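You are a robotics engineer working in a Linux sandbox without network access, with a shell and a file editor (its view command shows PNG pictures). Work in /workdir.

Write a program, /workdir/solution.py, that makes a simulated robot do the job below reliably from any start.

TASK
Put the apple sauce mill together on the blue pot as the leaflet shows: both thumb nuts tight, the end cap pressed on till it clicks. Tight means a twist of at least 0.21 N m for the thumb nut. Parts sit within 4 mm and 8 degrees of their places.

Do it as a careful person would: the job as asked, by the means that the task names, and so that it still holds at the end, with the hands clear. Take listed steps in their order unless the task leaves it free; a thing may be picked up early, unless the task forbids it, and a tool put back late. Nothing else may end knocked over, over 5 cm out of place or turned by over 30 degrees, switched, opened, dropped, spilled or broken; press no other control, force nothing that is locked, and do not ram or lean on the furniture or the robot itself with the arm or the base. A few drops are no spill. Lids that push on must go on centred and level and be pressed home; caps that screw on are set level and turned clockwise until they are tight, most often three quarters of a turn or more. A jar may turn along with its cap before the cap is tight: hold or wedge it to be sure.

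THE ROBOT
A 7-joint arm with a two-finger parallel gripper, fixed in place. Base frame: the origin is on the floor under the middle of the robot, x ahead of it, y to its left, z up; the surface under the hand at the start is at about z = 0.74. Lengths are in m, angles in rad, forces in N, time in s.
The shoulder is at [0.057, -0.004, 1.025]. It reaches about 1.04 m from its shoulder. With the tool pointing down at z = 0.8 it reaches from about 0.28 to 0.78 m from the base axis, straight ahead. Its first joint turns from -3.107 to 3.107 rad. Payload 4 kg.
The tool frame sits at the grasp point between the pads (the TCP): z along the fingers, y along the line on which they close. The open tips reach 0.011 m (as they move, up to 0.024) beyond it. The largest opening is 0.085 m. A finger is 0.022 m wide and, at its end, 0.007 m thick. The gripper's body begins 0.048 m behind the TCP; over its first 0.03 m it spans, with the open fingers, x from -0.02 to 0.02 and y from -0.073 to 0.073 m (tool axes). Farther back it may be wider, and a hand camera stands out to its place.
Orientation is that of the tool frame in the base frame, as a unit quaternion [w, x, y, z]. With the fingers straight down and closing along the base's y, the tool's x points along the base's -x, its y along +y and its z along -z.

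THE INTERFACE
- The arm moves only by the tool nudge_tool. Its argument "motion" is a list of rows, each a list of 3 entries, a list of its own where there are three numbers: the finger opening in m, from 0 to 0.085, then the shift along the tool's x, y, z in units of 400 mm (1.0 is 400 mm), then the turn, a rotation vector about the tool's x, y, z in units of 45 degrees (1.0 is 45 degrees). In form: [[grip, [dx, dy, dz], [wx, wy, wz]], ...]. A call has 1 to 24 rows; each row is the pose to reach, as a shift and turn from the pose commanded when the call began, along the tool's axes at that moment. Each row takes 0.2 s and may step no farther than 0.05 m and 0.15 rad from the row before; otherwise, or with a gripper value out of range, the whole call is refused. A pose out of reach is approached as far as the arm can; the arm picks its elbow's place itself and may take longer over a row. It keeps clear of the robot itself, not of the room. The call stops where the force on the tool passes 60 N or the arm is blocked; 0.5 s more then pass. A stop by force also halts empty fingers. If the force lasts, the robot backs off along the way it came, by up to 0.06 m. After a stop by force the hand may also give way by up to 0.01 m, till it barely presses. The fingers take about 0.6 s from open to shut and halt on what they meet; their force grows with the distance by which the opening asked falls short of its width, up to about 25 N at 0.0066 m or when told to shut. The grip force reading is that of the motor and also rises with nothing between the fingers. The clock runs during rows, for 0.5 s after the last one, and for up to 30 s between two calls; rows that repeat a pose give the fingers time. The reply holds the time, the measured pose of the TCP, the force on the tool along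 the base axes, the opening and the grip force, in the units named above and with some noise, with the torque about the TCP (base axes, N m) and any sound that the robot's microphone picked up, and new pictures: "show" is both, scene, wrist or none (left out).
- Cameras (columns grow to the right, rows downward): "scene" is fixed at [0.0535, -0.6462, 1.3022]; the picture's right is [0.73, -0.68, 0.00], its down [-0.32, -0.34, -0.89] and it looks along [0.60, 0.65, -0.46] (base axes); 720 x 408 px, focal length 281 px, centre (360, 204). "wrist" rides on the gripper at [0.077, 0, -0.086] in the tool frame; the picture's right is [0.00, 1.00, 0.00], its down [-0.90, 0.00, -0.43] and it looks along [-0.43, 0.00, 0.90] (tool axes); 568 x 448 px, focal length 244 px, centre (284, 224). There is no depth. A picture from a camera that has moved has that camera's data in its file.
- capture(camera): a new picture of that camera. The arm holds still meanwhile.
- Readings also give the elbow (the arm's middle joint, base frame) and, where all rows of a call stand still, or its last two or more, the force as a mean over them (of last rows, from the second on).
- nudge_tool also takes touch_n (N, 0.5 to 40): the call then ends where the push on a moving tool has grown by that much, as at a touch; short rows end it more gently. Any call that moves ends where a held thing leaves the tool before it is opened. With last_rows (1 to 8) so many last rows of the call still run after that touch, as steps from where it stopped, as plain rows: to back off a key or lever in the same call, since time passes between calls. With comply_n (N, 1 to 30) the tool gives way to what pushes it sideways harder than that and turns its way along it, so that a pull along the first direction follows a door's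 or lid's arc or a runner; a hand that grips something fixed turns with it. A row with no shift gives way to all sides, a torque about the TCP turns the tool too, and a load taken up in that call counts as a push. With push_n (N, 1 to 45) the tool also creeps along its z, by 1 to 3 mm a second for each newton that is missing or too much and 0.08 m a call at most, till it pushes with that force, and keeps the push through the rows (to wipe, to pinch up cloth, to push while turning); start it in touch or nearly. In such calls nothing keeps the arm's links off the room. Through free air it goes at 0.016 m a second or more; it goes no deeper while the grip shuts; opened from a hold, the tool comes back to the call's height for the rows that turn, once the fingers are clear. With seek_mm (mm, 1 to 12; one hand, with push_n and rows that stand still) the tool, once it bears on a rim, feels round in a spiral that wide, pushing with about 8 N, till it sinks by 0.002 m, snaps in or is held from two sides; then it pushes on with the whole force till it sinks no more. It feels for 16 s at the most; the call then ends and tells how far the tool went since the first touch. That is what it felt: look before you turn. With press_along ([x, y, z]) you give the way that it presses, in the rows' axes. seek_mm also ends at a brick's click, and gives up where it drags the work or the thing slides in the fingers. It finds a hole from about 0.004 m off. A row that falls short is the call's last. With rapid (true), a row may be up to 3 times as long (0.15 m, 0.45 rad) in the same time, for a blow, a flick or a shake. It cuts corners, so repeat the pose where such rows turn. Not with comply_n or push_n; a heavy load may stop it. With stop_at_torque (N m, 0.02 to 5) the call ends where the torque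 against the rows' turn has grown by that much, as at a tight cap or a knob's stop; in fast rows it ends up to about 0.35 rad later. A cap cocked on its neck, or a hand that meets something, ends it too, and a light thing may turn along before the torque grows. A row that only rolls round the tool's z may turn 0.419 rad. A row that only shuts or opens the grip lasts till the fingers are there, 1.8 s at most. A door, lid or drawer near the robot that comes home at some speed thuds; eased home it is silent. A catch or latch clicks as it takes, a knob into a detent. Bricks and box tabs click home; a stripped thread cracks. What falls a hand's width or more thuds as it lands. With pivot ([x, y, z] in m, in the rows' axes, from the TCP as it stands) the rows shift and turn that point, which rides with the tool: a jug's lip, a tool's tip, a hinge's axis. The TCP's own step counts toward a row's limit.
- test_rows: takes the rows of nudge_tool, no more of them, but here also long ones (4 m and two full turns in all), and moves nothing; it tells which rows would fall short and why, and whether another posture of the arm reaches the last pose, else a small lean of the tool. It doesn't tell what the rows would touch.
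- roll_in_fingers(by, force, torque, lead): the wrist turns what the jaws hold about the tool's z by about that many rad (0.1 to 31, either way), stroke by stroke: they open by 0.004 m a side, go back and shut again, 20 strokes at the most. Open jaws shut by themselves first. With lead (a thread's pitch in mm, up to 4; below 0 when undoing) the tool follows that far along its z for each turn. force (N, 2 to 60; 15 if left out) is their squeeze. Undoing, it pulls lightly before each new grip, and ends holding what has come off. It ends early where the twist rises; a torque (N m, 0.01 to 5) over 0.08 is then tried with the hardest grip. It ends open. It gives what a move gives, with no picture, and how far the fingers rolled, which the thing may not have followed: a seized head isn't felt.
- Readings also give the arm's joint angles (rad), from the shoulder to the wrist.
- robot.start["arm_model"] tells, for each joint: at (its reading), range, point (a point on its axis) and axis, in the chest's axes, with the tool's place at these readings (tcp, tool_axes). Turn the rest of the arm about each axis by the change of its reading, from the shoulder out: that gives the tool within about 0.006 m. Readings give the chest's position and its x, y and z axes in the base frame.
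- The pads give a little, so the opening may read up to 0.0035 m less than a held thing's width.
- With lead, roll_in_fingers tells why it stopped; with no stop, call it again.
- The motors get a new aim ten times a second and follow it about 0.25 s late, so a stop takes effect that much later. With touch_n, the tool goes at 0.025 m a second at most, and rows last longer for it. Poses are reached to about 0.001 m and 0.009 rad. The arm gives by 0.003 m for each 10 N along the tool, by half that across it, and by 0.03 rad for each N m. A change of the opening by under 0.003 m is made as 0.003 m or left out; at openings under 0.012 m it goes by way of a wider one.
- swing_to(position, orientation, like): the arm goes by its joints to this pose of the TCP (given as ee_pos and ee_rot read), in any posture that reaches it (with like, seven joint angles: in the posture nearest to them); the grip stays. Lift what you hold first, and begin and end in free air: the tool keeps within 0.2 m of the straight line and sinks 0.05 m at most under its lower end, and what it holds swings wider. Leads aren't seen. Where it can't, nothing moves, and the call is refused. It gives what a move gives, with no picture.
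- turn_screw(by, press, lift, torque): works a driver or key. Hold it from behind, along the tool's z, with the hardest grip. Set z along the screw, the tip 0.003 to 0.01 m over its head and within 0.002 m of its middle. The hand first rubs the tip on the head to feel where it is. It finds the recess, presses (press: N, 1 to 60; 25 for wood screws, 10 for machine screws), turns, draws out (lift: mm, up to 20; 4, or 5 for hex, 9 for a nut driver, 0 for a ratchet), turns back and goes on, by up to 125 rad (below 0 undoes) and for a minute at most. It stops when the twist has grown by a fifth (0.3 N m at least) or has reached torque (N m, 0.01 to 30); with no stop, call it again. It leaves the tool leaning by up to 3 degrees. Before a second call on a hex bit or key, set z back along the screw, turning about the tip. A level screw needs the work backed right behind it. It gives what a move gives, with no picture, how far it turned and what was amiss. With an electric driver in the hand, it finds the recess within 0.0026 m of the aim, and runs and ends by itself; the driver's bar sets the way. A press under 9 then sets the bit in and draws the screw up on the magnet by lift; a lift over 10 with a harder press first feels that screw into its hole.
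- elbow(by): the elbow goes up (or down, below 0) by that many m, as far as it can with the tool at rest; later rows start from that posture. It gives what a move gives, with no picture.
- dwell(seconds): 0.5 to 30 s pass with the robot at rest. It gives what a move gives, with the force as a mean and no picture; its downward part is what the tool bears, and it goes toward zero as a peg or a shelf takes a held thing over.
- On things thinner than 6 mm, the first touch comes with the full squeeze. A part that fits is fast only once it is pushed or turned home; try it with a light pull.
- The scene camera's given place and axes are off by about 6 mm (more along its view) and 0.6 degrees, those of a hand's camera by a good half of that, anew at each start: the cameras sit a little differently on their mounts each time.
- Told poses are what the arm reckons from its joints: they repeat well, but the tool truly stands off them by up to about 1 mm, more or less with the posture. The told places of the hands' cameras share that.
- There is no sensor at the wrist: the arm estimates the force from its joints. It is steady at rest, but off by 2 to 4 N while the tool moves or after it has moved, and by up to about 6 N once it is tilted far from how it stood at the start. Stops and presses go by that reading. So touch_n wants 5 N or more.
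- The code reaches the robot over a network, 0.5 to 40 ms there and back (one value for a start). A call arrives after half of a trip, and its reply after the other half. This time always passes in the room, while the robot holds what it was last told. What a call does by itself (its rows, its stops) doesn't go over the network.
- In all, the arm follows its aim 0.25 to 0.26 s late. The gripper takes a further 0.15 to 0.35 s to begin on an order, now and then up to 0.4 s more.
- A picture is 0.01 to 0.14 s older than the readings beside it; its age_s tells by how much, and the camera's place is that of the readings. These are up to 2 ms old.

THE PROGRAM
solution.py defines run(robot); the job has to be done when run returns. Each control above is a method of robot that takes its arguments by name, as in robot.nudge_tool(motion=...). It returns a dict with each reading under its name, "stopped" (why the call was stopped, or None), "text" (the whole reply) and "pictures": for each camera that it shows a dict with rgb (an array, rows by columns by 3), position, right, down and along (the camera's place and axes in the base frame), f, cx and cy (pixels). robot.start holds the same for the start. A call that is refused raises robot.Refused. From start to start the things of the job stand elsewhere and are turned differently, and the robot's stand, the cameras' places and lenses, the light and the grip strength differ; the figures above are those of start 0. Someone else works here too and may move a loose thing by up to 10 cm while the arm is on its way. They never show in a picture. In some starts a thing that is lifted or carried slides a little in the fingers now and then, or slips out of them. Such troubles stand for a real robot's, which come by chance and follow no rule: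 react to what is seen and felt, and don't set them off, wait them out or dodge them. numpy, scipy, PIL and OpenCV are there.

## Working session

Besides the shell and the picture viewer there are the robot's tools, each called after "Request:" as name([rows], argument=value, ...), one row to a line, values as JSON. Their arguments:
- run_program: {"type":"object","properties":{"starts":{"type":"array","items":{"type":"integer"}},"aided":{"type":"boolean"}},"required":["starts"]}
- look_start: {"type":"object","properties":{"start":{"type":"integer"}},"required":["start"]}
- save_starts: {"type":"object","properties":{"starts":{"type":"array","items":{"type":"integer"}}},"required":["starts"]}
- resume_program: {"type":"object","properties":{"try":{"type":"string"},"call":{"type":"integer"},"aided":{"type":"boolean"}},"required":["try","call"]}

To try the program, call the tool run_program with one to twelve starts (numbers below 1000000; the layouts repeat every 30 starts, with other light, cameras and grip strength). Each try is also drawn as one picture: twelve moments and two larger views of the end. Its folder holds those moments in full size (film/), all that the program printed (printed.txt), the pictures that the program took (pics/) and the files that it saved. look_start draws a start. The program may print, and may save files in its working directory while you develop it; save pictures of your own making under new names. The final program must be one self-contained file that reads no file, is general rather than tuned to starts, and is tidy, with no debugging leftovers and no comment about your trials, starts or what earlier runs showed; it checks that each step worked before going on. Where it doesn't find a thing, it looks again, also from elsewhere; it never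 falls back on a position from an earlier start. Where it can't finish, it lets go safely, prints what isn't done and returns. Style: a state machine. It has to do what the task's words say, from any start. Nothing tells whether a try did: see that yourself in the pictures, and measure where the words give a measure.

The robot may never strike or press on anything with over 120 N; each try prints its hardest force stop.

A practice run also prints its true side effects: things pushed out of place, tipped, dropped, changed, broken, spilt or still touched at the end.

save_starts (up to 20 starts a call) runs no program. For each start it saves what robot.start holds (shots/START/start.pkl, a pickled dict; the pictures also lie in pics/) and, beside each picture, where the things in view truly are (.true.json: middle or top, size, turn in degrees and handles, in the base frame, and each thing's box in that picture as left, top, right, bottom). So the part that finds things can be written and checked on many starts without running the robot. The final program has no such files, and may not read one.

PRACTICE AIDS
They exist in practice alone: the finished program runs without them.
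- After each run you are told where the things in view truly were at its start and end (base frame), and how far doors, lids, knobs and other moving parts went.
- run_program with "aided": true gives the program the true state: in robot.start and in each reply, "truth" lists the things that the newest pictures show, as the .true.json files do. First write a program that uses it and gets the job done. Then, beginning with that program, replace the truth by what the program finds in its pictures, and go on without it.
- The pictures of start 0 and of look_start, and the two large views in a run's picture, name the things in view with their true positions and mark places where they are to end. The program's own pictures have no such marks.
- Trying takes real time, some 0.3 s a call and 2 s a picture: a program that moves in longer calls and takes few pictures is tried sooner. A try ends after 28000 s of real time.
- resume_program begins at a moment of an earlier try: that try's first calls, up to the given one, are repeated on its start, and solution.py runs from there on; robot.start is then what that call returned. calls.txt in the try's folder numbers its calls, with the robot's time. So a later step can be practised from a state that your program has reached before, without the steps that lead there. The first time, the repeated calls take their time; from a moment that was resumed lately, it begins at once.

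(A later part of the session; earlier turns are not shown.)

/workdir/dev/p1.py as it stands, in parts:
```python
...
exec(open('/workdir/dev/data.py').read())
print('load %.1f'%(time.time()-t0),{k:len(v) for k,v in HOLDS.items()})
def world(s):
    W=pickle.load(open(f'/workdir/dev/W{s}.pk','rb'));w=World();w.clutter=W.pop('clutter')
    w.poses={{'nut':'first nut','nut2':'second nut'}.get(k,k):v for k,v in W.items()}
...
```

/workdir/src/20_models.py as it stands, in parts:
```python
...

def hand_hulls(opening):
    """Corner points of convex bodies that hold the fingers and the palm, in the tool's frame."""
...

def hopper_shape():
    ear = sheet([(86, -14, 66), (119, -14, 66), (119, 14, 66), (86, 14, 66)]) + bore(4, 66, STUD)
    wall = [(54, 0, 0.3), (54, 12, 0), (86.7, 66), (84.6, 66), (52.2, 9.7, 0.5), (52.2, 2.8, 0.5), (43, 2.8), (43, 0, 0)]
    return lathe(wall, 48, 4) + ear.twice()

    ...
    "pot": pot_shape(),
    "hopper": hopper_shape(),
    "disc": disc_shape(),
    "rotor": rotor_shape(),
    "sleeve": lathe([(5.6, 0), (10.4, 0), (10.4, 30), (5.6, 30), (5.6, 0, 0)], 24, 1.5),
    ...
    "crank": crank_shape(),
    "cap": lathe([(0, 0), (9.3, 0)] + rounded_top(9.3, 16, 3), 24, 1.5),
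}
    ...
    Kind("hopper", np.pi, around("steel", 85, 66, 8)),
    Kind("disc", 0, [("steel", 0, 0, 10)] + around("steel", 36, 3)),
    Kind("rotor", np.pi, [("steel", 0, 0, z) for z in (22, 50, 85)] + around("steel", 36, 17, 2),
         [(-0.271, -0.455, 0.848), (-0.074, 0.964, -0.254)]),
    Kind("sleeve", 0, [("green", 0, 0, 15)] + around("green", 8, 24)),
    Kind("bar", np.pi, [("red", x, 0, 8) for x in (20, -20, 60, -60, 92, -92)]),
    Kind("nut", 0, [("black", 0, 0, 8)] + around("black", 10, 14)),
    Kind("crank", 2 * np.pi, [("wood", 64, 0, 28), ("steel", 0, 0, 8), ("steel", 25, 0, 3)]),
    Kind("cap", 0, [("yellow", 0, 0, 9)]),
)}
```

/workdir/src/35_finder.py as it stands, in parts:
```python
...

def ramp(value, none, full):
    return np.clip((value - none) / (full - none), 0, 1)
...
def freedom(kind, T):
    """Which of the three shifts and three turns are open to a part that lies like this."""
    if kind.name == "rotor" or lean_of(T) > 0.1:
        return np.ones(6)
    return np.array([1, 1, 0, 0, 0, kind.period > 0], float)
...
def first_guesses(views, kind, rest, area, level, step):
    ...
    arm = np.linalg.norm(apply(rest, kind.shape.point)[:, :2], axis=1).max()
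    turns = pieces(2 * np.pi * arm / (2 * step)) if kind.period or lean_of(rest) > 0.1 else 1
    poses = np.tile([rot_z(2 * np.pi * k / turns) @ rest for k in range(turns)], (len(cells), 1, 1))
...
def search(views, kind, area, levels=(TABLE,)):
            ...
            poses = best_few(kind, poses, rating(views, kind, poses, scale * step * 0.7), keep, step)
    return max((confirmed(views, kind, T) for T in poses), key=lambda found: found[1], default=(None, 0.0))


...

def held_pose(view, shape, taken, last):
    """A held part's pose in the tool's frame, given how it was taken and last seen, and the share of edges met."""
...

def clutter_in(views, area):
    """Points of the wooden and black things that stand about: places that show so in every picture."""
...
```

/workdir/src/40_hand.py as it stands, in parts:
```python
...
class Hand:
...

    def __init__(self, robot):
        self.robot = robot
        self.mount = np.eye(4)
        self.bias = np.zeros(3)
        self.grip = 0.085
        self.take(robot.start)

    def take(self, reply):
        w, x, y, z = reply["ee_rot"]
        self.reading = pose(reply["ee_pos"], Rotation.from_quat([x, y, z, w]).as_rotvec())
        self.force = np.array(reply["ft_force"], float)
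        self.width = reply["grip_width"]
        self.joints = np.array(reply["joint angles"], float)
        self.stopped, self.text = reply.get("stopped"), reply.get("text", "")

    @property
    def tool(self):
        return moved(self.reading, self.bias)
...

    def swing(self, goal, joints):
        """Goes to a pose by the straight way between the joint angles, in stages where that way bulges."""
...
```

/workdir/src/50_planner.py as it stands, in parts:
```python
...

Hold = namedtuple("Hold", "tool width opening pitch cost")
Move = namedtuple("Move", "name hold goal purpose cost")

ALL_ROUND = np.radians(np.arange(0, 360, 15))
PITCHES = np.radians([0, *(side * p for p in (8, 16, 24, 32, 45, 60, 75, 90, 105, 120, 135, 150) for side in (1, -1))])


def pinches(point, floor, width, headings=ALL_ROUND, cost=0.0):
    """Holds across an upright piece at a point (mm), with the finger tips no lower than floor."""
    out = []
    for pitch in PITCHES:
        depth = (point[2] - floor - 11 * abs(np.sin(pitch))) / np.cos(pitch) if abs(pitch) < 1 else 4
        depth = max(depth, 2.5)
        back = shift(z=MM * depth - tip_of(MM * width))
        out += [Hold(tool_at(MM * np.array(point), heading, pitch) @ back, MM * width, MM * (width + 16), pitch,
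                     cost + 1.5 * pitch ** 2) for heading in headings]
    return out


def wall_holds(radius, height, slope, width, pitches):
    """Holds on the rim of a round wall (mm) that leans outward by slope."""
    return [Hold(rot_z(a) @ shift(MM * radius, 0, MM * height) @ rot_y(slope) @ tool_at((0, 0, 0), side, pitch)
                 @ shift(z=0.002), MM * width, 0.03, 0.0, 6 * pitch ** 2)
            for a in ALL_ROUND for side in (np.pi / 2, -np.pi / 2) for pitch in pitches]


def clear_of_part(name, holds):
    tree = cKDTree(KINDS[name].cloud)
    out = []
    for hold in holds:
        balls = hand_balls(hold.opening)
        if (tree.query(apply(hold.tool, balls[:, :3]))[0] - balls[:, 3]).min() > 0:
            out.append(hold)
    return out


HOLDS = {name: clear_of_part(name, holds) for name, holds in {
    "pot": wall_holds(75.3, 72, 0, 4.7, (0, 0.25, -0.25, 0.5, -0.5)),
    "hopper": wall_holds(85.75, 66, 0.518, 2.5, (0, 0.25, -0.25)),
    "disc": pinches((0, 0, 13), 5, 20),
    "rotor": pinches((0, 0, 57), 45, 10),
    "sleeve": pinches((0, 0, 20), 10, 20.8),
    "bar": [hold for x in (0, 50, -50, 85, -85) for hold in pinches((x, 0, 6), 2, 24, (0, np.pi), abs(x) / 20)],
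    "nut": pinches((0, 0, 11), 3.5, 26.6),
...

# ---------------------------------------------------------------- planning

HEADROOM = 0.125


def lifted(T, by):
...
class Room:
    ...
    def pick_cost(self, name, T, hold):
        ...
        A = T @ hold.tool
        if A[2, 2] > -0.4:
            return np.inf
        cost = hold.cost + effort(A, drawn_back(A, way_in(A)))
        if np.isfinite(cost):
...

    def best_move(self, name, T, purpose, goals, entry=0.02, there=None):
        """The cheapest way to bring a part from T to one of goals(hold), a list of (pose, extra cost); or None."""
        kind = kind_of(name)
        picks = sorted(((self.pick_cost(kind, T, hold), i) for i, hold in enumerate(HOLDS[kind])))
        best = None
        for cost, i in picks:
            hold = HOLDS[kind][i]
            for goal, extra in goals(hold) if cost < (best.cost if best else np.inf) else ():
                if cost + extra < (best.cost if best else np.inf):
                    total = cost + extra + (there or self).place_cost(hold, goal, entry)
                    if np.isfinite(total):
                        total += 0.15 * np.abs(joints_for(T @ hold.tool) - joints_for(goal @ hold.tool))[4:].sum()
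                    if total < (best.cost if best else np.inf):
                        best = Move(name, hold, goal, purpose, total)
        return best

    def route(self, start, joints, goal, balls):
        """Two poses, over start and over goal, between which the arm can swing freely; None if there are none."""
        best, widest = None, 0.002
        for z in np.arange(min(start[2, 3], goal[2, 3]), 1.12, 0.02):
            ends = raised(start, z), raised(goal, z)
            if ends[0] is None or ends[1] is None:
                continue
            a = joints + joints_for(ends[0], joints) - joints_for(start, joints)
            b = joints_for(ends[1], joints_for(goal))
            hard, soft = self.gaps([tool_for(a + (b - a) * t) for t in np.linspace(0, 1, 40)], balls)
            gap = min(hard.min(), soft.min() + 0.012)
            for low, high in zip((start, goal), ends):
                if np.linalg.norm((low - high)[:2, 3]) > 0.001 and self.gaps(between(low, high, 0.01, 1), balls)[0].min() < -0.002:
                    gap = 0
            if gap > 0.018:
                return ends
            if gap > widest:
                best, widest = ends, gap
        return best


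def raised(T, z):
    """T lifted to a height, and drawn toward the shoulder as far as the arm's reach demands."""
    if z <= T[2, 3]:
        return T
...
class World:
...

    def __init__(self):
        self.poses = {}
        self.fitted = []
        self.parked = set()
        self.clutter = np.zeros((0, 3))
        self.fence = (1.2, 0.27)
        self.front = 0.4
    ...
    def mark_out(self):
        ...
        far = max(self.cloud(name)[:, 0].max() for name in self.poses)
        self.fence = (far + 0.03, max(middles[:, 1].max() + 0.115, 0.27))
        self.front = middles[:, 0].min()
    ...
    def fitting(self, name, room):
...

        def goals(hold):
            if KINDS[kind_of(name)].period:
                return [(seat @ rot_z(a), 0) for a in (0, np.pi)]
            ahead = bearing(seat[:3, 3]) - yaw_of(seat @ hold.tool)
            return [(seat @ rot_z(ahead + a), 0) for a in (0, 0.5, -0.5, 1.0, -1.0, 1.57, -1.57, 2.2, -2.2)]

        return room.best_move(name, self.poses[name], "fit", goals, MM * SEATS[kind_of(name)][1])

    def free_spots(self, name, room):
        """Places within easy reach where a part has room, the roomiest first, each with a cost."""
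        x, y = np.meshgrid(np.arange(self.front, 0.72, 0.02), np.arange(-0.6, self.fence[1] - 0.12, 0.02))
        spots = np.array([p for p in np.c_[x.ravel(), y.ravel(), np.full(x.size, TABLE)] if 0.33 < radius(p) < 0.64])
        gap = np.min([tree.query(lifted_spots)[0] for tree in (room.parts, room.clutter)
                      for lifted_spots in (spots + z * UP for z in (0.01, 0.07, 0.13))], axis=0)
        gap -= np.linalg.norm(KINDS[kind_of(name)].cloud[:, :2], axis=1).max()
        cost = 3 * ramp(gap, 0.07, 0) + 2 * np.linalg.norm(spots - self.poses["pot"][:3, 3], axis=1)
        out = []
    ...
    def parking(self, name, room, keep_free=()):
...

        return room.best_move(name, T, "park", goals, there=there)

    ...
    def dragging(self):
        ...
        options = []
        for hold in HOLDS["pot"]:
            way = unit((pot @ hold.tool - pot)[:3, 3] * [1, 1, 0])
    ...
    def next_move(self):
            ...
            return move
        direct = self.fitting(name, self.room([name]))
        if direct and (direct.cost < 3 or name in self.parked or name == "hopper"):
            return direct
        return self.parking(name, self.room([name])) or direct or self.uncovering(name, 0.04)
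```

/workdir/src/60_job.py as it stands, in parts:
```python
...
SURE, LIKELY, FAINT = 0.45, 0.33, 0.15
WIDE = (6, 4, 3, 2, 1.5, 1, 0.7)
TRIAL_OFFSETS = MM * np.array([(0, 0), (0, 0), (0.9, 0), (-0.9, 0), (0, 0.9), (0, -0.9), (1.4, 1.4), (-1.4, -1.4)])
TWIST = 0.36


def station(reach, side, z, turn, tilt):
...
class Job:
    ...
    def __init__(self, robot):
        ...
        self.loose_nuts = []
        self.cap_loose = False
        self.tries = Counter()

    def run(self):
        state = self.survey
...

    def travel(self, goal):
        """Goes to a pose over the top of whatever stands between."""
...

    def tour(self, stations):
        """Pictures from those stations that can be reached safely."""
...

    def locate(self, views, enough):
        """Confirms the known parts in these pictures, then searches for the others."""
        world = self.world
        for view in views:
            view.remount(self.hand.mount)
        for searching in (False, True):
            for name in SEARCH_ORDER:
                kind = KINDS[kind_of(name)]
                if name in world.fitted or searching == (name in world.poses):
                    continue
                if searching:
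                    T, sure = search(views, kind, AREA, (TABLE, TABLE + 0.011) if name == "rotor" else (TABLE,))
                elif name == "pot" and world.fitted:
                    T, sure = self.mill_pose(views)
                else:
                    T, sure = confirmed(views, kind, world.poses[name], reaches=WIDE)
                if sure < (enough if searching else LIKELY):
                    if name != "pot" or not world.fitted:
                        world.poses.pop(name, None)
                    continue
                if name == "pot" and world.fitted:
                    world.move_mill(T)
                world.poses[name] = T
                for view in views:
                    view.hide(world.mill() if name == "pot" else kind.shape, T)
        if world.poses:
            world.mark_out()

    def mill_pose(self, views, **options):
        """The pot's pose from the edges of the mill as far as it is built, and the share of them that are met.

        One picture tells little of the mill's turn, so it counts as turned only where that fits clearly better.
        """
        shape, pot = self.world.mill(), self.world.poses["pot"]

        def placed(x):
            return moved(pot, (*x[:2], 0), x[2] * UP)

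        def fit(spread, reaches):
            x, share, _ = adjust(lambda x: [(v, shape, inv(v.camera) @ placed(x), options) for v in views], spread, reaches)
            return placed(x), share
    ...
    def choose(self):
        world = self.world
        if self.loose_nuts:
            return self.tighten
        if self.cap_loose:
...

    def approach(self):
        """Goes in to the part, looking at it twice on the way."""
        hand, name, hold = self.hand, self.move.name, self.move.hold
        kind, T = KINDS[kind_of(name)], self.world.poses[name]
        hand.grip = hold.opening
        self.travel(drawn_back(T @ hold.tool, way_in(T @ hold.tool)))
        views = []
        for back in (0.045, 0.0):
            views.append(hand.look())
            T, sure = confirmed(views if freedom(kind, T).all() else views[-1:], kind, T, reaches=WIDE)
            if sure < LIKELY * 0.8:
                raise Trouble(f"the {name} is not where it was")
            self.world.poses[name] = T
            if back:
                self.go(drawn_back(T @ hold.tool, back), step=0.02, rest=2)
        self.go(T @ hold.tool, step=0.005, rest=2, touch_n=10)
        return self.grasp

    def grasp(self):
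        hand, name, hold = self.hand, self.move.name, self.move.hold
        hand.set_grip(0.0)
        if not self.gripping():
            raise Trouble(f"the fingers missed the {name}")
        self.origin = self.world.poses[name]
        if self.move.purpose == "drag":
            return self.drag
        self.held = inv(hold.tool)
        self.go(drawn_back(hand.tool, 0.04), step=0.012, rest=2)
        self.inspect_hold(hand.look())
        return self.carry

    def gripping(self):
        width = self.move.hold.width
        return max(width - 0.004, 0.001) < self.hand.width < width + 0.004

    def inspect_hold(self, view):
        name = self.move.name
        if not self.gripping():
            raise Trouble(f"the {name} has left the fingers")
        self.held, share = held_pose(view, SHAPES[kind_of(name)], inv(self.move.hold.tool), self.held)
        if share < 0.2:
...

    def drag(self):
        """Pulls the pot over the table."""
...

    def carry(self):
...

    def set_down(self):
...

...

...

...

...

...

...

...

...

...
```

View /workdir/pics/a.png

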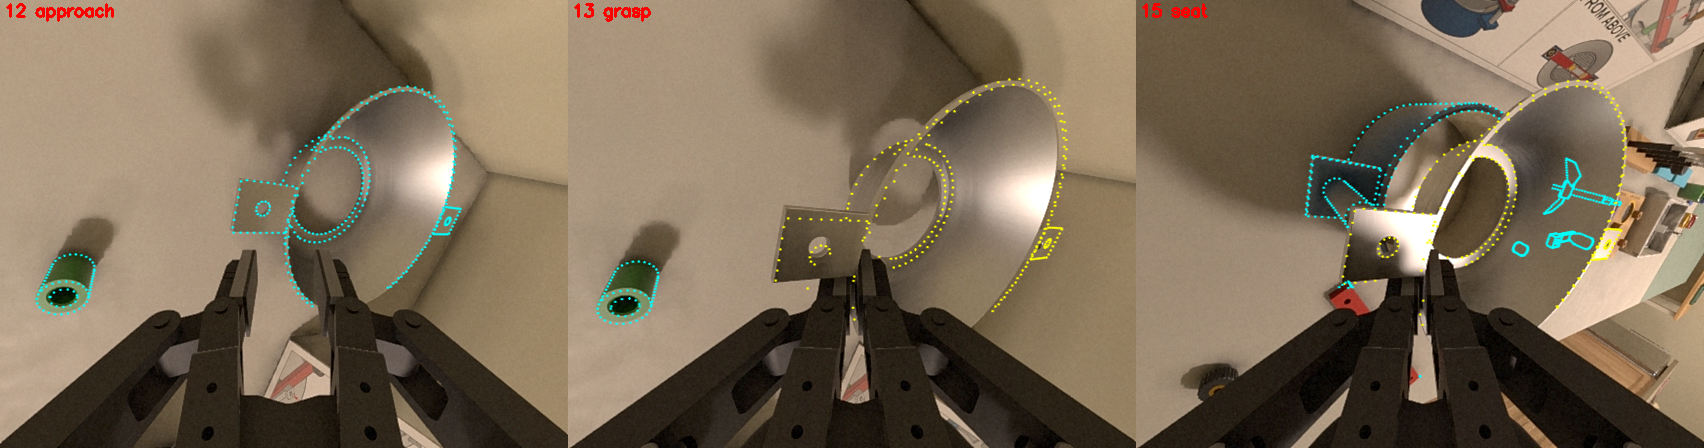

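```bash
cd /workdir && export OMP_NUM_THREADS=1 && grep -h -B12 "the cap is in place" runs/02[01]*/log.txt runs/020_start23/printed.txt | grep "lowered\|heard" | cut -c1-150; mkdir -p dev/old && cp -r src dev/old/src_021 && python - <<'E'
import re
def sub(f,a,b,n=1):
    s=open(f).read();assert s.count(a)>=1,(f,a);open(f,'w').write(s.replace(a,b) if n==0 else s.replace(a,b,n))
f='src/20_models.py'
sub(f,'''def hand_hulls(opening):''','''def finger_ends(opening):
    """The corners of the finger tips, in the tool's frame."""
    return corners_of((-0.011, 0.011), (-opening / 2 - 0.007, opening / 2 + 0.007), (tip_of(opening),))


def hand_hulls(opening):''')
sub(f,'''def hopper_shape():
    ear = sheet([(86, -14, 66), (119, -14, 66), (119, 14, 66), (86, 14, 66)]) + bore(4, 66, STUD)
''','''def ears_shape():
    ear = block((85, 119), (-14, 14), (64, 66), foot=0.5) + bore(4, 66, STUD, weight=1.5)
    ear.weight = ear.weight * (ear.point[:, 0] > 87 * MM)
    return ear.twice()


def hopper_shape():
''')
sub(f,"return lathe(wall, 48, 4) + ear.twice()","return lathe(wall, 48, 4) + ears_shape()")
sub(f,'''    "hopper": hopper_shape(),
''','''    "hopper": hopper_shape(),
    "ears": ears_shape(),
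''')
sub(f,'''lathe([(0, 0), (9.3, 0)] + rounded_top''','''lathe([(0, 10, 0), (3.1, 10, 0), (3.1, 0, 2), (9.3, 0)] + rounded_top''')
sub(f,'''    Kind("disc", 0,''','''    Kind("ears", np.pi, around("steel", STUD, 66, 2)),
    Kind("disc", 0,''')
sub(f,'''around("green", 8, 24)),''','''around("green", 8, 24), [(1, 0, 0)]),''')
sub(f,'''around("black", 10, 14)),''','''around("black", 10, 14), [(1, 0, 0), (0, 0, -1), (-0.58, 0, 0.81)]),''')
sub(f,'''("steel", 25, 0, 3)]),''','''("steel", 25, 0, 3)],
         [(0, 1, 0), (0, -1, 0), (0.4, 0, -0.915)]),''')
sub(f,'''[("yellow", 0, 0, 9)]),''','''[("yellow", 0, 0, 9)], [(1, 0, 0), (0, 0, -1)]),''')

f='src/35_finder.py'
sub(f,'''    if kind.name == "rotor" or lean_of(T) > 0.1:
        return np.ones(6)''','''    if kind.name == "rotor" or lean_of(T) > 0.1 or abs(T[2, 3] - TABLE) > 0.0001:
        return np.ones(6)''')
sub(f,"if kind.period or lean_of(rest) > 0.1 else 1","if kind.period or abs(rest[2, 2]) < 0.99 else 1")
sub(f,'''    return max((confirmed(views, kind, T) for T in poses), key=lambda found: found[1], default=(None, 0.0))
''','''    if kind.name == "hopper":
        poses = [turned_by_ears(views, fitted(views, kind, T)[0]) for T in poses]
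    return max((confirmed(views, kind, T) for T in poses), key=certainty, default=(None, 0.0))


def certainty(found):
    return found[1]


def turned_by_ears(views, T):
    """The hopper's pose turned about its axis till its ears, faint beside the rim, lie on the pictures' edges."""
    ears = KINDS["ears"]
    poses = np.array([T @ rot_z(a) for a in np.radians(np.arange(0, 180, 0.5))])
    poses = best_few(ears, poses, edge_rating(views, ears, poses, 0.0012), 10, 0.005)
    return max((fitted(views, ears, P, free=(0, 0, 0, 0, 0, 1)) for P in poses), key=certainty, default=(T, 0))[0]
''')
s=open(f).read();a=s.index('def held_pose');b=s.index('def clutter_in')
s=s[:a]+'''def slid_poses(kind, taken, count=12000):
    """Poses in the tool's frame to which a part may have slid, swung or spun between the pads."""
    random = np.random.default_rng(0)
    swing = np.outer(random.normal(size=count) * random.choice([0.03, 0.12, 0.3], count), (0, 1, 0))
    spin = np.outer(random.uniform(-np.pi, np.pi, count) * (kind.name == "rotor"), UP)
    slid, spun = np.tile(np.eye(4), (2, count, 1, 1))
    slid[:, :3, :3], spun[:, :3, :3] = (Rotation.from_rotvec(turn).as_matrix() for turn in (swing, spin))
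    slid[:, 0, 3], slid[:, 2, 3] = random.normal(0, 0.003, count), random.uniform(-0.006, 0.028, count)
    return PADS @ slid @ inv(PADS) @ taken @ spun


def held_pose(view, kind, taken):
    """A held part's pose in the tool's frame, given how it was taken, and the share of its edges that are met."""
    tool = view.told @ inv(CAMERA)
    eye = inv(view.camera) @ tool

    def fit(guess, spread):
        def placed(x):
            return PADS @ pose(x[:3], x[3:6]) @ inv(PADS) @ guess @ rot_z(x[6])

        x, share, _ = adjust(lambda x: [(view, kind.shape, eye @ placed(x), {})], spread, WIDE)
        return placed(x), share

    T, share = fit(taken, (0.001, 0.0006, 0.003, 0.012, 0.03, 0.012, 0.01))
    if share < 0.55:
        poses = slid_poses(kind, taken)
        for guess in best_few(kind, poses, edge_rating([view], kind, tool @ poses, 0.0015), 6, 0.003):
            other = fit(guess, (0.002, 0.0006, 0.003, 0.012, 0.06, 0.012, 0.05))
            if other[1] > share + 0.06:
                T, share = other
    return T, share


'''+s[b:]
s=s.replace('''def ramp(value''','''WIDE = (6, 4, 3, 2, 1.5, 1, 0.7)
PADS = shift(z=0.016)


def ramp(value''',1)
open(f,'w').write(s)
E
sed -i '/^WIDE = /d' src/60_job.py
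cat > dev/t1.py <<'E'
exec(open('/workdir/dev/lib.py').read())
def dd(A,B): return np.r_[(B-A)[:3,3]*1e3,np.degrees(A[:3,:3]@turn_between(A,B))]
T=loadv('021_start6',19)['poses']['hopper']
for ids in (range(1,11),[19],[20],[19,20]): print(ids,dd(T,turned_by_ears([loadv('021_start6',i)['view'] for i in ids],T))[5])
for run,ids in (('021_start2',[16,17,18,22,23,24]),('021_start6',[21,22]),('021_start3',[13,15]),('021_start0',[49,50,55,61,67,73,85,90])):
  for i in ids:
    d=loadv(run,i);t=time.time();taken=inv(d['move'][1][0]);T,sh=held_pose(d['view'],KINDS[kind_of(d['move'][0])],taken)
    print(run,i,d['move'][0],dd(np.eye(4),inv(PADS)@T@inv(taken)@PADS),'%.2f %.1fs'%(sh,time.time()-t))
for run,ids,n in (('021_start0',range(91,97),'cap'),('021_start8',range(32,38),'sleeve')):
    vs=[loadv(run,i)['view'] for i in ids];t=time.time();T,s=search(vs,KINDS[n],AREA);print(n,T[:3,3]*1e3,T[:3,2],s,time.time()-t)
E
python dev/t1.py
```

```text
[ 378 #240]   lowered [0.8 0.1 1.8] stop
[ 340 #213]   lowered [-0.2  0.1  2.3] stop
[ 815 #277]   lowered [ 0.4 -0.7  2.1] stop
range(1, 11) 155.92482782244002
[19] 154.1450330925488
[20] 154.55110739549895
[19, 20] 154.4811296275417
021_start2 16 hopper [-1.22  0.75 11.03 -1.33 -0.06  0.08] 0.67 0.3s
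021_start2 17 hopper [-1.14  1.31 15.   -2.91  0.15  0.04] 0.63 0.3s
021_start2 18 hopper [-1.14  0.93 14.91 -0.6  -0.09  0.04] 0.64 0.3s
021_start2 22 rotor [-0.27 -0.17  0.03 -0.11  0.44 -0.25] 0.63 0.0s
021_start2 23 rotor [ 4.05 -0.14 15.3  -9.13 25.8  53.7 ] 0.73 0.2s
021_start2 24 rotor [   4.4    -0.22   16.46   14.67   18.61 -132.14] 0.66 0.2s
021_start6 21 hopper [ 1.08 -1.12  0.8   1.41 -0.9   0.37] 0.48 0.3s
021_start6 22 hopper [ 0.67 -1.13  0.71  1.62 -0.67  0.07] 0.53 0.3s
021_start3 13 hopper [ 1.98 -0.92  1.42  0.82 -1.01  1.41] 0.60 0.0s
021_start3 15 hopper [ 1.74 -1.01  1.39  1.   -0.83  1.29] 0.66 0.0s
021_start0 49 disc [ 0.7   0.06  6.19 -0.06  0.33 -0.08] 0.72 0.0s
021_start0 50 disc [ 0.71  0.04  6.17 -0.09  0.34 -0.16] 0.71 0.0s
021_start0 55 rotor [ 0.33  0.01 -0.61 -0.17 -0.34 -0.04] 0.68 0.0s
021_start0 61 sleeve [ 0.14  0.04  0.51 -0.11 -0.07  0.01] 0.56 0.0s
021_start0 67 bar [-0.09  0.02  0.34  0.01  0.24  0.23] 0.77 0.0s
021_start0 73 first nut [-0.11 -0.05  1.38  0.02  0.41 -0.07] 0.68 0.0s
021_start0 85 crank [-0.61  0.36  0.59 -0.24 -1.64  0.57] 0.64 0.0s
021_start0 90 cap [0.34 0.07 0.07 0.05 0.37 0.01] 0.83 0.0s
cap [ 702.36 -197.35  749.2 ] [-0.05  1.    0.04] 0.6148006115345244 0.6442022323608398
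sleeve [292.38 207.3  752.68] [ 0.49  0.85 -0.21] 0.5988245583075259 0.6106579303741455
```

```bash
cd /workdir && export OMP_NUM_THREADS=1 && cat > dev/ed.py <<'E'
def sub(f,a,b,n=1):
    f='/workdir/src/'+f if '/' not in f else f
    s=open(f).read();assert s.count(a)>=1,(f,a[:60]);open(f,'w').write(s.replace(a,b) if n==0 else s.replace(a,b,n))
def cut(f,a,b,new):
    f='/workdir/src/'+f if '/' not in f else f
    s=open(f).read();i=s.index(a);j=s.index(b,i+1) if b else len(s);open(f,'w').write(s[:i]+new+s[j:])
E
python - <<'E'
exec(open('dev/ed.py').read())
f='50_planner.py'
cut(f,'ALL_ROUND =','# ---------------------------------------------------------------- planning','''ALL_ROUND = np.radians(np.arange(0, 360, 15))
PITCHES = np.radians([0, 8, -8, 16, -16, 24, -24, 32, -32, 45, -45, 60, -60])
SLANTS = np.radians(np.arange(-172.5, 181, 7.5))
HANDLES = {
    "disc": [Handle((0, 0, 13), 5, 20)],
    "rotor": [Handle((0, 0, 57), 45, 10), Handle((0, 0, 45), 33, 10, cost=0.5)],
    "sleeve": [Handle((0, 0, 17), 10, 20.8)],
    "bar": [Handle((x, 0, 6), 2, 24, False, abs(x) / 20) for x in (0, 50, -50, 85, -85)],
    "nut": [Handle((0, 0, 11), 3.5, 26.6)],
    "crank": [Handle((0, 0, 7), 2, 22, False), Handle((64, 0, 28), 16, 23.7, cost=1.0)],
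    "cap": [Handle((0, 0, 8), 2, 18.6)],
}


def pinch(handle, heading, pitch, depth, cost, along=0):
    """A hold with the finger tips depth (mm) beyond a point that lies along (mm) above the handle's."""
    width = MM * handle.width
    tool = tool_at(MM * (handle.point + along * UP), heading, pitch) @ shift(z=MM * depth - tip_of(width))
    return Hold(tool, width, width + 0.016, pitch, handle.cost + cost)


def upright_pinches(handle):
    """Holds on an upright part, as deep as the handle's floor allows."""
    out = []
    for pitch in PITCHES:
        depth = max((handle.point[2] - handle.floor - 11 * abs(np.sin(pitch))) / np.cos(pitch), 2.5)
        out += [pinch(handle, heading, pitch, depth, 1.5 * pitch ** 2) for heading in ALL_ROUND[::1 if handle.round else 12]]
    return out


def turning_pinches(handle, up):
    """Level holds on a part that lies or stands on its head; up is in the part's axes."""
    out = []
    for heading in ALL_ROUND[::2] + np.arctan2(up[1], up[0]) if handle.round else (0, np.pi):
        for pitch in SLANTS:
            _, across, fingers = up @ tool_at((0, 0, 0), heading, pitch)[:3, :3]
            if abs(across) < 0.3 and fingers < -0.4:
                out += [pinch(handle, heading, pitch, depth, 1 + fingers + 0.15 * (4 - depth) + 0.03 * abs(along), along)
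                        for depth in (4, 1.5, -1) for along in (-3, 0, 3)]
    return out


def wall_holds(radius, height, slope, width, pitches):
    """Holds on the rim of a round wall (mm) that leans outward by slope."""
    return [Hold(rot_z(a) @ shift(MM * radius, 0, MM * height) @ rot_y(slope) @ tool_at((0, 0, 0), side, pitch)
                 @ shift(z=0.008), MM * width, 0.03, 0.0, 6 * pitch ** 2)
            for a in ALL_ROUND for side in (np.pi / 2, -np.pi / 2) for pitch in pitches]


def clear_of_part(name, holds):
    tree = cKDTree(KINDS[name].cloud)
    out = []
    for hold in holds:
        balls = hand_balls(hold.opening)
        if (tree.query(apply(hold.tool, balls[:, :3]))[0] - balls[:, 3]).min() > 0:
            out.append(hold)
    return out


UPRIGHT_HOLDS = {name: clear_of_part(name, holds) for name, holds in {
    "pot": wall_holds(75.3, 78, 0, 4.7, (0, 0.25, -0.25, 0.5, -0.5)),
    "hopper": wall_holds(85.75, 66, 0.518, 2.5, (0, 0.25, -0.25)),
    **{name: [hold for handle in handles for hold in upright_pinches(handle)] for name, handles in HANDLES.items()},
}.items()}


def above_table(A, hold):
    """Whether the tool at A comes from above and its shut finger tips stay off the table."""
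    return A[2, 2] < -0.4 and apply(A, finger_ends(hold.width))[:, 2].min() > TABLE + 0.0008


def holds_for(name, T):
    if lean_of(T) < 1 or name not in HANDLES:
        return [hold for hold in UPRIGHT_HOLDS[name] if above_table(T @ hold.tool, hold)]
    holds = [hold for handle in HANDLES[name] for hold in turning_pinches(handle, T[2, :3])]
    return clear_of_part(name, [hold for hold in holds if above_table(T @ hold.tool, hold)])


''')
sub(f,'Hold = namedtuple(','Handle = namedtuple("Handle", "point floor width round cost", defaults=(True, 0.0))\nHold = namedtuple(')
sub(f,'''        if A[2, 2] > -0.4:
            return np.inf
        cost = hold.cost''','''        cost = hold.cost''')
sub(f,'''        if A[2, 2] > -0.4:
            return np.inf
        way = [A''','''        if not above_table(A, hold):
            return np.inf
        way = [A''')
cut(f,'    def best_move(','def raised(','''    def best_move(self, name, T, purpose, goals, entry=0.02, there=None):
        """The cheapest way to bring a part from T to one of goals(hold), which gives (pose, extra cost); or None."""
        kind = kind_of(name)
        picks = sorted(((self.pick_cost(kind, T, hold), hold) for hold in holds_for(kind, T)), key=lambda pick: pick[0])
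        best, least = None, np.inf
        for cost, hold in picks:
            for goal, extra in goals(hold) if cost + 0.2 < least else ():
                if cost + extra + 0.2 < least:
                    total = cost + extra + (there or self).place_cost(hold, goal, entry)
                    if total < least:
                        total += 0.15 * np.abs(joints_for(T @ hold.tool) - joints_for(goal @ hold.tool))[4:].sum()
                    if total < least:
                        best, least = Move(name, hold, goal, purpose, total), total
        return best

    def swings(self, a, b, balls):
        """The postures by which to swing from a to b and the least gap on the way; the wrist may turn over aside."""
        best, widest = [b], -np.inf
        for postures in [[b]] + [[np.r_[side, a[1:]], np.r_[side, b[1:]], b] for side in (0.0, -0.3)]:
            way = np.concatenate([np.linspace(p, q, 40 // len(postures)) for p, q in zip([a] + postures, postures)])
            hard, soft = self.gaps([tool_for(q) for q in way], balls)
            gap = min(hard.min(), soft.min() - min(soft[0], soft[-1], 0) + 0.012)
            if gap > widest + 0.003:
                best, widest = postures, gap
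            if gap > ROOMY or np.abs(a - b)[4:].max() < 1:
                break
        return best, widest

    def route(self, start, joints, goal, balls):
        """Two poses, over start and over goal, between which the arm can swing freely; None if there are none."""
        best, widest = None, 0.002
        for z in np.arange(min(start[2, 3], goal[2, 3]), 1.12, 0.02):
            ends = raised(start, z), raised(goal, z)
            if ends[0] is None or ends[1] is None:
                continue
            if any(np.linalg.norm((low - high)[:2, 3]) > 0.001 and self.gaps(between(low, high, 0.01, 1), balls)[0].min() < -0.002
                   for low, high in zip((start, goal), ends)):
                continue
            a = joints + joints_for(ends[0], joints) - joints_for(start, joints)
            gap = self.swings(a, posture_over(goal, ends[1], joints), balls)[1]
            if gap > ROOMY:
                return ends
            if gap > widest + 0.002:
                best, widest = ends, gap
        return best

    def stations_round(self, point, size):
        """Poses from which the camera has a clear, slanting look at a point, from as many sides as can be had."""
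        options = []
        for heading in bearing(point) + ALL_ROUND[::2]:
            for tilt, cost in ((-0.35, 0), (-0.15, 0.5), (0.8, 0.8), (0.3, 1.2)):
                T = drawn_back(tool_at(point, heading, tilt), 0.09 + size)
                eye = (T @ CAMERA)[:3, 3]
                sight = point + np.linspace(size + 0.005, 0.15, 30)[:, None] * unit(eye - point)
                if min(self.gaps([T], hand_balls(0.085))) > 0.012 and self.parts.query(sight)[0].min() > 0.004:
                    options.append((cost + effort(T), T, np.arctan2(*(eye - point)[1::-1])))
        chosen = []
        for cost, T, side in sorted(options, key=lambda option: option[0]):
            if cost < 3 and all(abs(wrap(side - other)) > 1.2 for _, other in chosen):
                chosen.append((T, side))
        return sorted((T for T, _ in chosen), key=lambda T: joints_for(T)[6])


def posture_over(goal, above, joints):
    """The joint angles at a pose above goal from which the arm comes down to its best posture there."""
    posture = joints_for(goal)
    return joints_for(above, joints if posture is None else posture)


''')
sub(f,'HEADROOM = 0.125\n','HEADROOM = 0.125\nROOMY = 0.018\n')
sub(f,'''    def __init__(self):
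        self.poses = {}
        self.fitted = []
        self.parked = set()
        self.clutter = np.zeros((0, 3))
        self.fence = (1.2, 0.27)''','''    def __init__(self, start):
        self.poses = {}
        self.fitted = []
        self.parked = set()
        self.clutter = np.zeros((0, 3))
        self.fence = (1.2, max(start[1, 3] + 0.1, 0.27))''')
sub(f,"max(middles[:, 1].max() + 0.115, 0.27))","max(middles[:, 1].max() + 0.115, self.fence[1]))")
cut(f,'''        def goals(hold):
            stands =''','''        return room.best_move(name, T, "park"''','''        def goals(hold):
            stands = [(np.eye(4), 0)]
            if lean_of(T) > 2.3:
                halfway = np.pi / 2 if kind.period == 0 else 1.0
                stands.append((pose(turn=-hold.tool[:3, 1] * np.sign(hold.pitch) * halfway), 3))
            if lean_of(T) > 1:
                stands.append((T, 8))
            for P, extra in stands:
                P = moved(P, -apply(P, kind.middle) * [1, 1, 0] - apply(P, kind.cloud)[:, 2].min() * UP)
                A = lifted(P @ hold.tool, TABLE)
                if above_table(A, hold) and apply(A, CAMERA[:3, 3])[2] > TABLE + 0.03:
                    for spot, cost in spots:
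                        for a in ALL_ROUND[::2]:
                            yield pose(spot) @ rot_z(bearing(spot) + a - yaw_of(A)) @ P, cost + extra

''')
sub(f,"for hold in HOLDS[\"pot\"]:","for hold in UPRIGHT_HOLDS[\"pot\"]:")
sub(f,'''        direct = self.fitting(name, self.room([name]))
        if direct and (direct.cost < 3 or name in self.parked or name == "hopper"):
            return direct''','''        direct = self.fitting(name, self.room([name])) if lean_of(self.poses[name]) < 1 else None
        if direct and (direct.cost < 3 or name in self.parked or name == "hopper"):
            return direct''')

f='40_hand.py'
sub(f,'''        self.grip = 0.085
''','''        self.grip = 0.085
        self.snaps = 0
''')
sub(f,'''reply.get("text", "")
''','''reply.get("text", "")
        self.snaps += any(line.startswith("heard") and ("snap" in line or "click" in line) for line in self.text.split("\\n"))
''')
sub(f,'''    def swing(self''','''    def roll(self, torque):
        """Turns what lies between the fingers clockwise; gives how far, and whether the twist rose to torque."""
        reply = self.robot.roll_in_fingers(by=31, force=15, torque=torque, lead=1)
        self.take(reply)
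        self.grip = min(self.width, 0.085)
        return reply["fingers rolled"], "rose to the torque" in self.text

    def swing(self''')

f='60_job.py'
cut(f,'    def __init__(self, robot):','    def run(self):','''    def __init__(self, robot):
        self.robot = robot
        self.hand = Hand(robot)
        self.world = World(self.hand.tool)
        self.calibrated = False
        self.doubtful = []
        self.move = None
        self.origin = None
        self.taken = self.held = None
        self.loose_nuts = []
        self.cap_loose = False
        self.tries = Counter()

''')
cut(f,'    def travel(self','    def tour(','''    def cross(self, goal):
        """Goes over the top of whatever stands between, to a pose above goal."""
        hand, holding = self.hand, self.held is not None
        balls = hand_balls(max(hand.width, hand.grip))
        if holding:
            balls = np.vstack([balls, load_balls(kind_of(self.move.name), self.held)])
        room = self.world.room([self.move.name] if holding else [])
        ends = room.route(hand.tool, hand.joints, goal, balls)
        if ends is None:
            raise Trouble("no free way")
        if distance(hand.tool, ends[0]) > 0.002 or (not holding and abs(hand.width - hand.grip) > 0.003):
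            self.go(ends[0], step=0.025, rest=0)
        postures, gap = room.swings(hand.joints, posture_over(goal, ends[1], hand.joints), balls)
        if gap < 0:
            raise Trouble("no room to swing")
        for T, joints in zip([*map(tool_for, postures[:-1]), ends[1]], postures):
            if not hand.swing(T, joints):
                raise Trouble(hand.stopped)

    def travel(self, goal):
        self.cross(goal)
        self.go(goal, step=0.02, rest=2)

''')
cut(f,'    def locate(self','    def mill_pose(','''    def locate(self, views, enough):
        """Confirms the known parts in these pictures, then searches for the others."""
        world = self.world
        for view in views:
            view.remount(self.hand.mount)
        if world.fitted:
            self.locate_mill(views)
        for searching in (False, True):
            for name in SEARCH_ORDER:
                kind = KINDS[kind_of(name)]
                if name in world.fitted or (name == "pot" and world.fitted) or searching == (name in world.poses):
                    continue
                if searching:
                    T, sure = search(views, kind, AREA, self.levels(name))
                else:
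                    T, sure = confirmed(views, kind, world.poses.pop(name), reaches=WIDE)
                if sure < (enough if searching else LIKELY):
                    continue
                world.poses[name] = T
                if searching and name != "pot" and (self.move or name == "hopper" or sure < SURE or lean_of(T) > 1):
                    self.doubtful.append(name)
                for view in views:
                    view.hide(kind.shape, T)
        if world.poses and self.move is None:
            world.mark_out()

    def levels(self, name):
        """The heights at which a part is sought: some may lie on top of other things."""
        on_top = name == "rotor" or (self.move and kind_of(name) in ("sleeve", "nut", "cap", "crank"))
        return (TABLE, TABLE + 0.011) if on_top else (TABLE,)

    def locate_mill(self, views):
        """Confirms the mill in these pictures, or finds it anew by its hopper."""
        world = self.world
        pot, share = self.mill_pose(views)
        if share < LIKELY:
            hopper, sure = search(views, KINDS["hopper"], AREA, (world.poses["hopper"][2, 3],))
            if sure > FAINT:
                turn = wrap(yaw_of(hopper) - yaw_of(pot), np.pi)
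                found = self.mill_pose(views, moved(pot, (hopper - pot)[:3, 3] * [1, 1, 0], turn * UP))
                pot, share = max((pot, share), found, key=certainty)
        if share < LIKELY:
            raise Trouble("the mill is not to be seen")
        world.move_mill(pot)
        for view in views:
            view.hide(world.mill(), pot)

    def examine(self):
        """Looks at a part from close by and from several sides, to tell how it lies."""
        world, name = self.world, self.doubtful.pop()
        if name not in world.poses:
            return self.choose
        kind, T = KINDS[kind_of(name)], world.poses[name]
        middle = apply(T, kind.middle)
        views = self.tour(world.room([name]).stations_round(middle, kind.size))
        if len(views) < 2:
            return self.choose
        area = [(c - 0.4 * kind.size - 0.012, c + 0.4 * kind.size + 0.012) for c in apply(T, kind.spots[0])[:2]]
        T, sure = max(confirmed(views, kind, T), search(views, kind, area, self.levels(name)), key=certainty)
        if sure < LIKELY:
            del world.poses[name]
            return self.survey
        world.poses[name] = T
        return self.choose

''')
sub(f,'''    def mill_pose(self, views, **options):''','''    def mill_pose(self, views, pot=None, **options):''')
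sub(f,'''shape, pot = self.world.mill(), self.world.poses["pot"]
''','''shape, pot = self.world.mill(), self.world.poses["pot"] if pot is None else pot
''')
sub(f,'''        if self.loose_nuts:
            return self.tighten''','''        if self.doubtful:
            return self.examine
        if self.loose_nuts:
            return self.tighten''')
cut(f,'    def approach(self','    def drag(self','''    def approach(self):
        """Goes in to the part, looking at it twice on the way."""
        hand, world, name, hold = self.hand, self.world, self.move.name, self.move.hold
        kind = KINDS[kind_of(name)]
        T = planned = world.poses[name]
        hand.grip = hold.opening
        self.travel(drawn_back(T @ hold.tool, way_in(T @ hold.tool)))
        views = []
        for back in (0.045, 0.0):
            views.append(hand.look())
            T, sure = confirmed(views if freedom(kind, T).all() else views[-1:], kind, T, reaches=WIDE)
            if sure < LIKELY * 0.8:
                del world.poses[name]
                raise Trouble(f"the {name} is not where it was")
            world.poses[name] = T
            if distance(T @ hold.tool, planned @ hold.tool) > 0.008:
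                return self.choose
            if back:
                self.go(drawn_back(T @ hold.tool, back), step=0.02, rest=2)
        self.go(T @ hold.tool, step=0.005, rest=2, touch_n=10)
        return self.grasp

    def grasp(self):
        hand, name, hold = self.hand, self.move.name, self.move.hold
        hand.set_grip(0.0)
        if not self.gripping():
            raise Trouble(f"the fingers missed the {name}")
        self.origin = self.world.poses[name]
        if self.move.purpose == "drag":
            return self.drag
        self.taken = self.held = inv(hold.tool)
        self.go(drawn_back(hand.tool, 0.04), step=0.012, rest=2)
        self.check_hold(hand.look())
        return self.carry

    def gripping(self):
        width = self.move.hold.width
        return max(width - 0.004, 0.001) < self.hand.width < width + 0.004

    def measure_hold(self, view):
        """Finds how the part sits in the fingers now; False if the picture does not tell."""
        name = self.move.name
        if not self.gripping():
            raise Trouble(f"the {name} has left the fingers")
        held, share = held_pose(view, KINDS[kind_of(name)], self.taken)
        if share < 0.3:
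            return False
        self.held = held
        if distance(held, self.taken) > 0.004 or np.linalg.norm(turn_between(held, self.taken)) > 0.1:
            self.taken = held
        return True

    def check_hold(self, view):
        if not self.measure_hold(view):
            raise Trouble(f"the {self.move.name} does not sit in the fingers as it should")

''')
cut(f,'    def carry(self','    def line_up(self','''    def carry(self):
        self.cross(self.tool_goal(self.entry() + 0.012))
        self.go(self.hand.tool, rest=1)
        return self.seat if self.move.purpose == "fit" else self.set_down

    def set_down(self):
        """Lowers the part onto the table till it touches, lets go and checks how it stands."""
        hand, world, name = self.hand, self.world, self.move.name
        measured = self.measure_hold(hand.look())
        self.go(self.tool_goal(0.02 if measured else 0.045), step=0.02)
        hand.line(self.tool_goal(-0.007), step=0.003, rest=2, touch_n=6)
        T = moved(self.move.goal, (hand.tool @ self.held - self.move.goal)[:3, 3] * [1, 1, 0])
        world.poses[name] = T
        world.parked.add(name)
        self.let_go()
        world.poses[name], sure = confirmed([hand.look()], KINDS[kind_of(name)], T, reaches=WIDE)
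        if sure < SURE or lean_of(T) > 1:
            self.doubtful.append(name)
        return self.choose

''')
sub(f,'''        view = hand.look()
        self.inspect_hold(view)''','''        view = hand.look()
        self.check_hold(view)''')
cut(f,'    def seat(self):','    def release(self','''    def seat(self):
        """Lowers the part into its seat till it touches; where it stays high, tries again a little aside."""
        hand, entry = self.hand, self.entry()
        self.line_up()
        for aside in TRIAL_OFFSETS:
            self.go(self.tool_goal(entry + 0.006, aside), step=0.012, rest=2)
            self.line_up()
            self.go(self.tool_goal(entry + 0.002, aside), rest=1)
            touched = not hand.line(self.tool_goal(-0.007, aside), step=0.004, rest=2, touch_n=6)
            if not self.gripping():
                raise Trouble(f"the {self.move.name} has left the fingers")
            if touched and (hand.tool @ self.held - self.move.goal)[2, 3] < min(0.5 * entry + 0.0005, 0.0045):
                return self.release
        self.go(self.tool_goal(entry + 0.012), step=0.008)
        raise Trouble(f"the {self.move.name} does not go in")

''')
cut(f,'    def release(self','    # ------------------------------------------------------------ making fast','''    def release(self):
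        """Lets go of the seated part and checks that it has stayed there, from more sides if need be."""
        world, name = self.world, self.move.name
        world.poses[name] = self.move.goal
        self.let_go()
        T = self.in_seat([self.hand.look()], name)
        if T is None:
            T = self.in_seat(self.tour(self.stations_at(name)), name)
        if T is None:
            del world.poses[name]
            raise Trouble(f"the {name} is not in its seat")
        world.poses[name] = T
        world.fitted.append(name)
        print(f"the {name} is in place")
        if kind_of(name) == "nut":
            self.loose_nuts.append(name)
        self.cap_loose = name == "cap"
        return self.choose

    def stations_at(self, name):
        kind = KINDS[kind_of(name)]
        return self.world.room([name]).stations_round(apply(self.world.poses[name], kind.middle), kind.size)

    def in_seat(self, views, name):
        """The pose of a part on the mill as the pictures show it; None if it is not seen where it belongs."""
        world, kind = self.world, KINDS[kind_of(name)]
        seat = world.poses[name]
        cover = np.vstack([apply(world.poses[other], SHAPES[kind_of(other)].triangles)
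                           for other in ["pot", *world.fitted] if other != name])
        T, share = fitted(views, kind, seat, 0.0015, (1, 1, 0, 0, 0, kind.period > 0), WIDE, cover=cover) if views else (seat, 0)
        return T if share > 0.3 and distance(T, seat) < 0.004 else None

''')
cut(f,'    def tighten(self','def run(robot)','''    def tighten(self):
        """Runs a nut down its stud, and twists till a fresh grip turns it no farther."""
        hand, world, name = self.hand, self.world, self.loose_nuts[0]
        if not self.count(("tighten", name), 4):
            return self.give_up
        self.go(self.upright_over(name, NUT_GRIP, 0.04), step=0.005, rest=2, touch_n=10)
        tight = False
        for _ in range(7):
            rolled, resisted = hand.roll(TWIST)
            world.poses[name] = lifted(world.poses[name], -min(MM * rolled / (2 * np.pi), world.poses[name][2, 3] - NUT_HOME))
            tight = resisted and rolled < 0.3
            if tight or (hand.stopped and not resisted):
                break
        hand.set_grip(0.04)
        self.go(lifted(hand.tool, 0.04), step=0.015, rest=2)
        if not tight:
            raise Trouble(f"the {name} has not come tight")
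        print(f"the {name} is tight")
        self.loose_nuts.pop(0)
        return self.choose

    def press(self):
        """Presses the cap with the shut finger tips till it clicks: first by force, then deeper by position."""
        hand = self.hand
        if not self.count("press", 3):
            return self.give_up
        A = self.upright_over("cap", 0.016 + tip_of(0), 0.0)
        self.go(lifted(A, 0.008), step=0.01)
        if not hand.line(lifted(A, -0.006), step=0.003, rest=0, touch_n=6):
            touch = hand.tool
            if hand.snaps == self.snaps:
                hand.rows([touch] * 15, push_n=45)
            if hand.snaps == self.snaps:
                self.go(lifted(touch, 0.004))
                hand.line(lifted(touch, -0.018), step=0.001, rest=3)
        self.go(lifted(A, 0.04), step=0.015, rest=2)
        if hand.snaps == self.snaps:
            raise Trouble("the cap has not clicked")
        self.cap_loose = False
        return self.choose

    # ------------------------------------------------------------ ending

    def recover(self):
        """Gets the hand free and empty after trouble, and looks again."""
        hand, world = self.hand, self.world
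        if not self.count("recover", 30):
            return self.give_up
        if self.held is not None and self.gripping():
            if not self.count(("put back", self.move.name), 5):
                return self.give_up
            self.move = self.move._replace(goal=self.origin, purpose="park")
            self.lost_mill = True
            return self.carry
        if self.held is not None:
            world.poses.pop(self.move.name, None)
            world.parked.discard(self.move.name)
        self.withdraw()
        return self.survey

    def withdraw(self):
        """Opens the fingers and draws them back, if they are down among things."""
        hand = self.hand
        self.held = None
        if hand.tool[2, 3] < TABLE + 0.22:
            hand.set_grip(max(hand.grip, min(hand.width + 0.016, 0.085)))
            hand.line(drawn_back(hand.tool, 0.05), step=0.01)

    def finish(self):
        """Takes the hand clear and looks the mill over."""
        views = self.tour(self.stations_at("bar"))
        self.travel(FIRST_STATIONS[3])
        unseen = [name for name in STEPS[4:] if self.in_seat(views, name) is None]
        if unseen:
            print("not seen in place at the end: " + ", ".join(unseen))
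        else:
            print("the mill is together, both nuts are tight and the cap has clicked")

    def give_up(self):
        """Tells what is not done, sets down what is held and takes the hand clear."""
        hand = self.hand
        undone = [f"fit the {name}" for name in self.world.pending()] + [f"tighten the {name}" for name in self.loose_nuts]
        print("not done: " + (", ".join(undone + ["press the cap on"] * self.cap_loose) or "a last look at the mill"))
        if self.held is not None and self.gripping():
            hand.line(lifted(hand.tool, TABLE - hand.tool[2, 3]), step=0.005, touch_n=8)
        self.withdraw()


''')
sub(f,"            self.lost_mill = True\n","")
sub(f,'''        self.cap_loose = False
        self.tries''','''        self.cap_loose = False
        self.snaps = 0
        self.tries''')
sub(f,'''        hand, entry = self.hand, self.entry()
''','''        hand, entry = self.hand, self.entry()
        self.snaps = hand.snaps
''')
sub(f,'TWIST = 0.36\n','TWIST = 0.36\nNUT_HOME = TABLE + 0.135\n')
E
sed -i 's/w=World();/w=World(np.eye(4));/; s/{k:len(v) for k,v in HOLDS.items()}/{k:len(v) for k,v in UPRIGHT_HOLDS.items()}/' dev/p1.py; (python dev/p1.py 'range(0,30,2)' > /tmp/a.txt &  python dev/p1.py 'range(1,30,2)' > /tmp/b.txt; wait); sort -n /tmp/a.txt /tmp/b.txt
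```

```text
0 PARK bar  p-8 c3.0; PARK rotor  p0 c0.8; DRAG pot  140mm p0 c4.3 7s
load 1.3 {'pot': 136, 'hopper': 124, 'disc': 312, 'rotor': 624, 'sleeve': 312, 'bar': 120, 'nut': 312, 'crank': 336, 'cap': 312}
load 1.3 {'pot': 136, 'hopper': 124, 'disc': 312, 'rotor': 624, 'sleeve': 312, 'bar': 120, 'nut': 312, 'crank': 336, 'cap': 312}
1 PARK bar  p-8 c6.0 8s
2 DRAG pot  40mm p0 c1.3; PARK rotor  p24 c1.3 9s
3 rotor  p24 c0.6 5s
4 DRAG pot  40mm p0 c1.3; PARK rotor  p16 c1.9; first nut  p24 c0.8 6s
5 DRAG pot  55mm p0 c3.1; PARK rotor  p0 c0.8 7s
6 PARK rotor  p0 c1.3; DRAG pot  90mm p0 c3.2 7s
7  7s
8  7s
9 STUCK rotor 3s
10  5s
11 DRAG pot  20mm p0 c0.7; first nut  p-24 c1.2; STUCK cap 7s
12 PARK first nut  p16 c1.2 10s
13  6s
14 DRAG pot  35mm p0 c1.5; PARK crank  p16 c2.7; PARK rotor  p8 c0.9 11s
15  7s
16 DRAG pot  35mm p0 c2.4 8s
17 DRAG pot  25mm p0 c0.9; first nut  p32 c0.9 6s
18 DRAG pot  110mm p0 c3.3; PARK rotor  p0 c0.6 8s
19 DRAG pot  55mm p0 c1.6; first nut  p-24 c1.1 8s
20  6s
21 PARK disc  p0 c0.9; DRAG pot  125mm p0 c3.3; cap  p-24 c1.0 7s
22 DRAG pot  40mm p0 c1.5; rotor  p24 c0.7; first nut  p24 c0.5 7s
23  7s
24  8s
25  7s
26  6s
27 PARK rotor  p0 c0.5 6s
28 PARK bar  p-8 c6.2; DRAG pot  60mm p0 c1.7 9s
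29 DRAG pot  30mm p0 c0.9; first nut  p24 c1.4 8s
```

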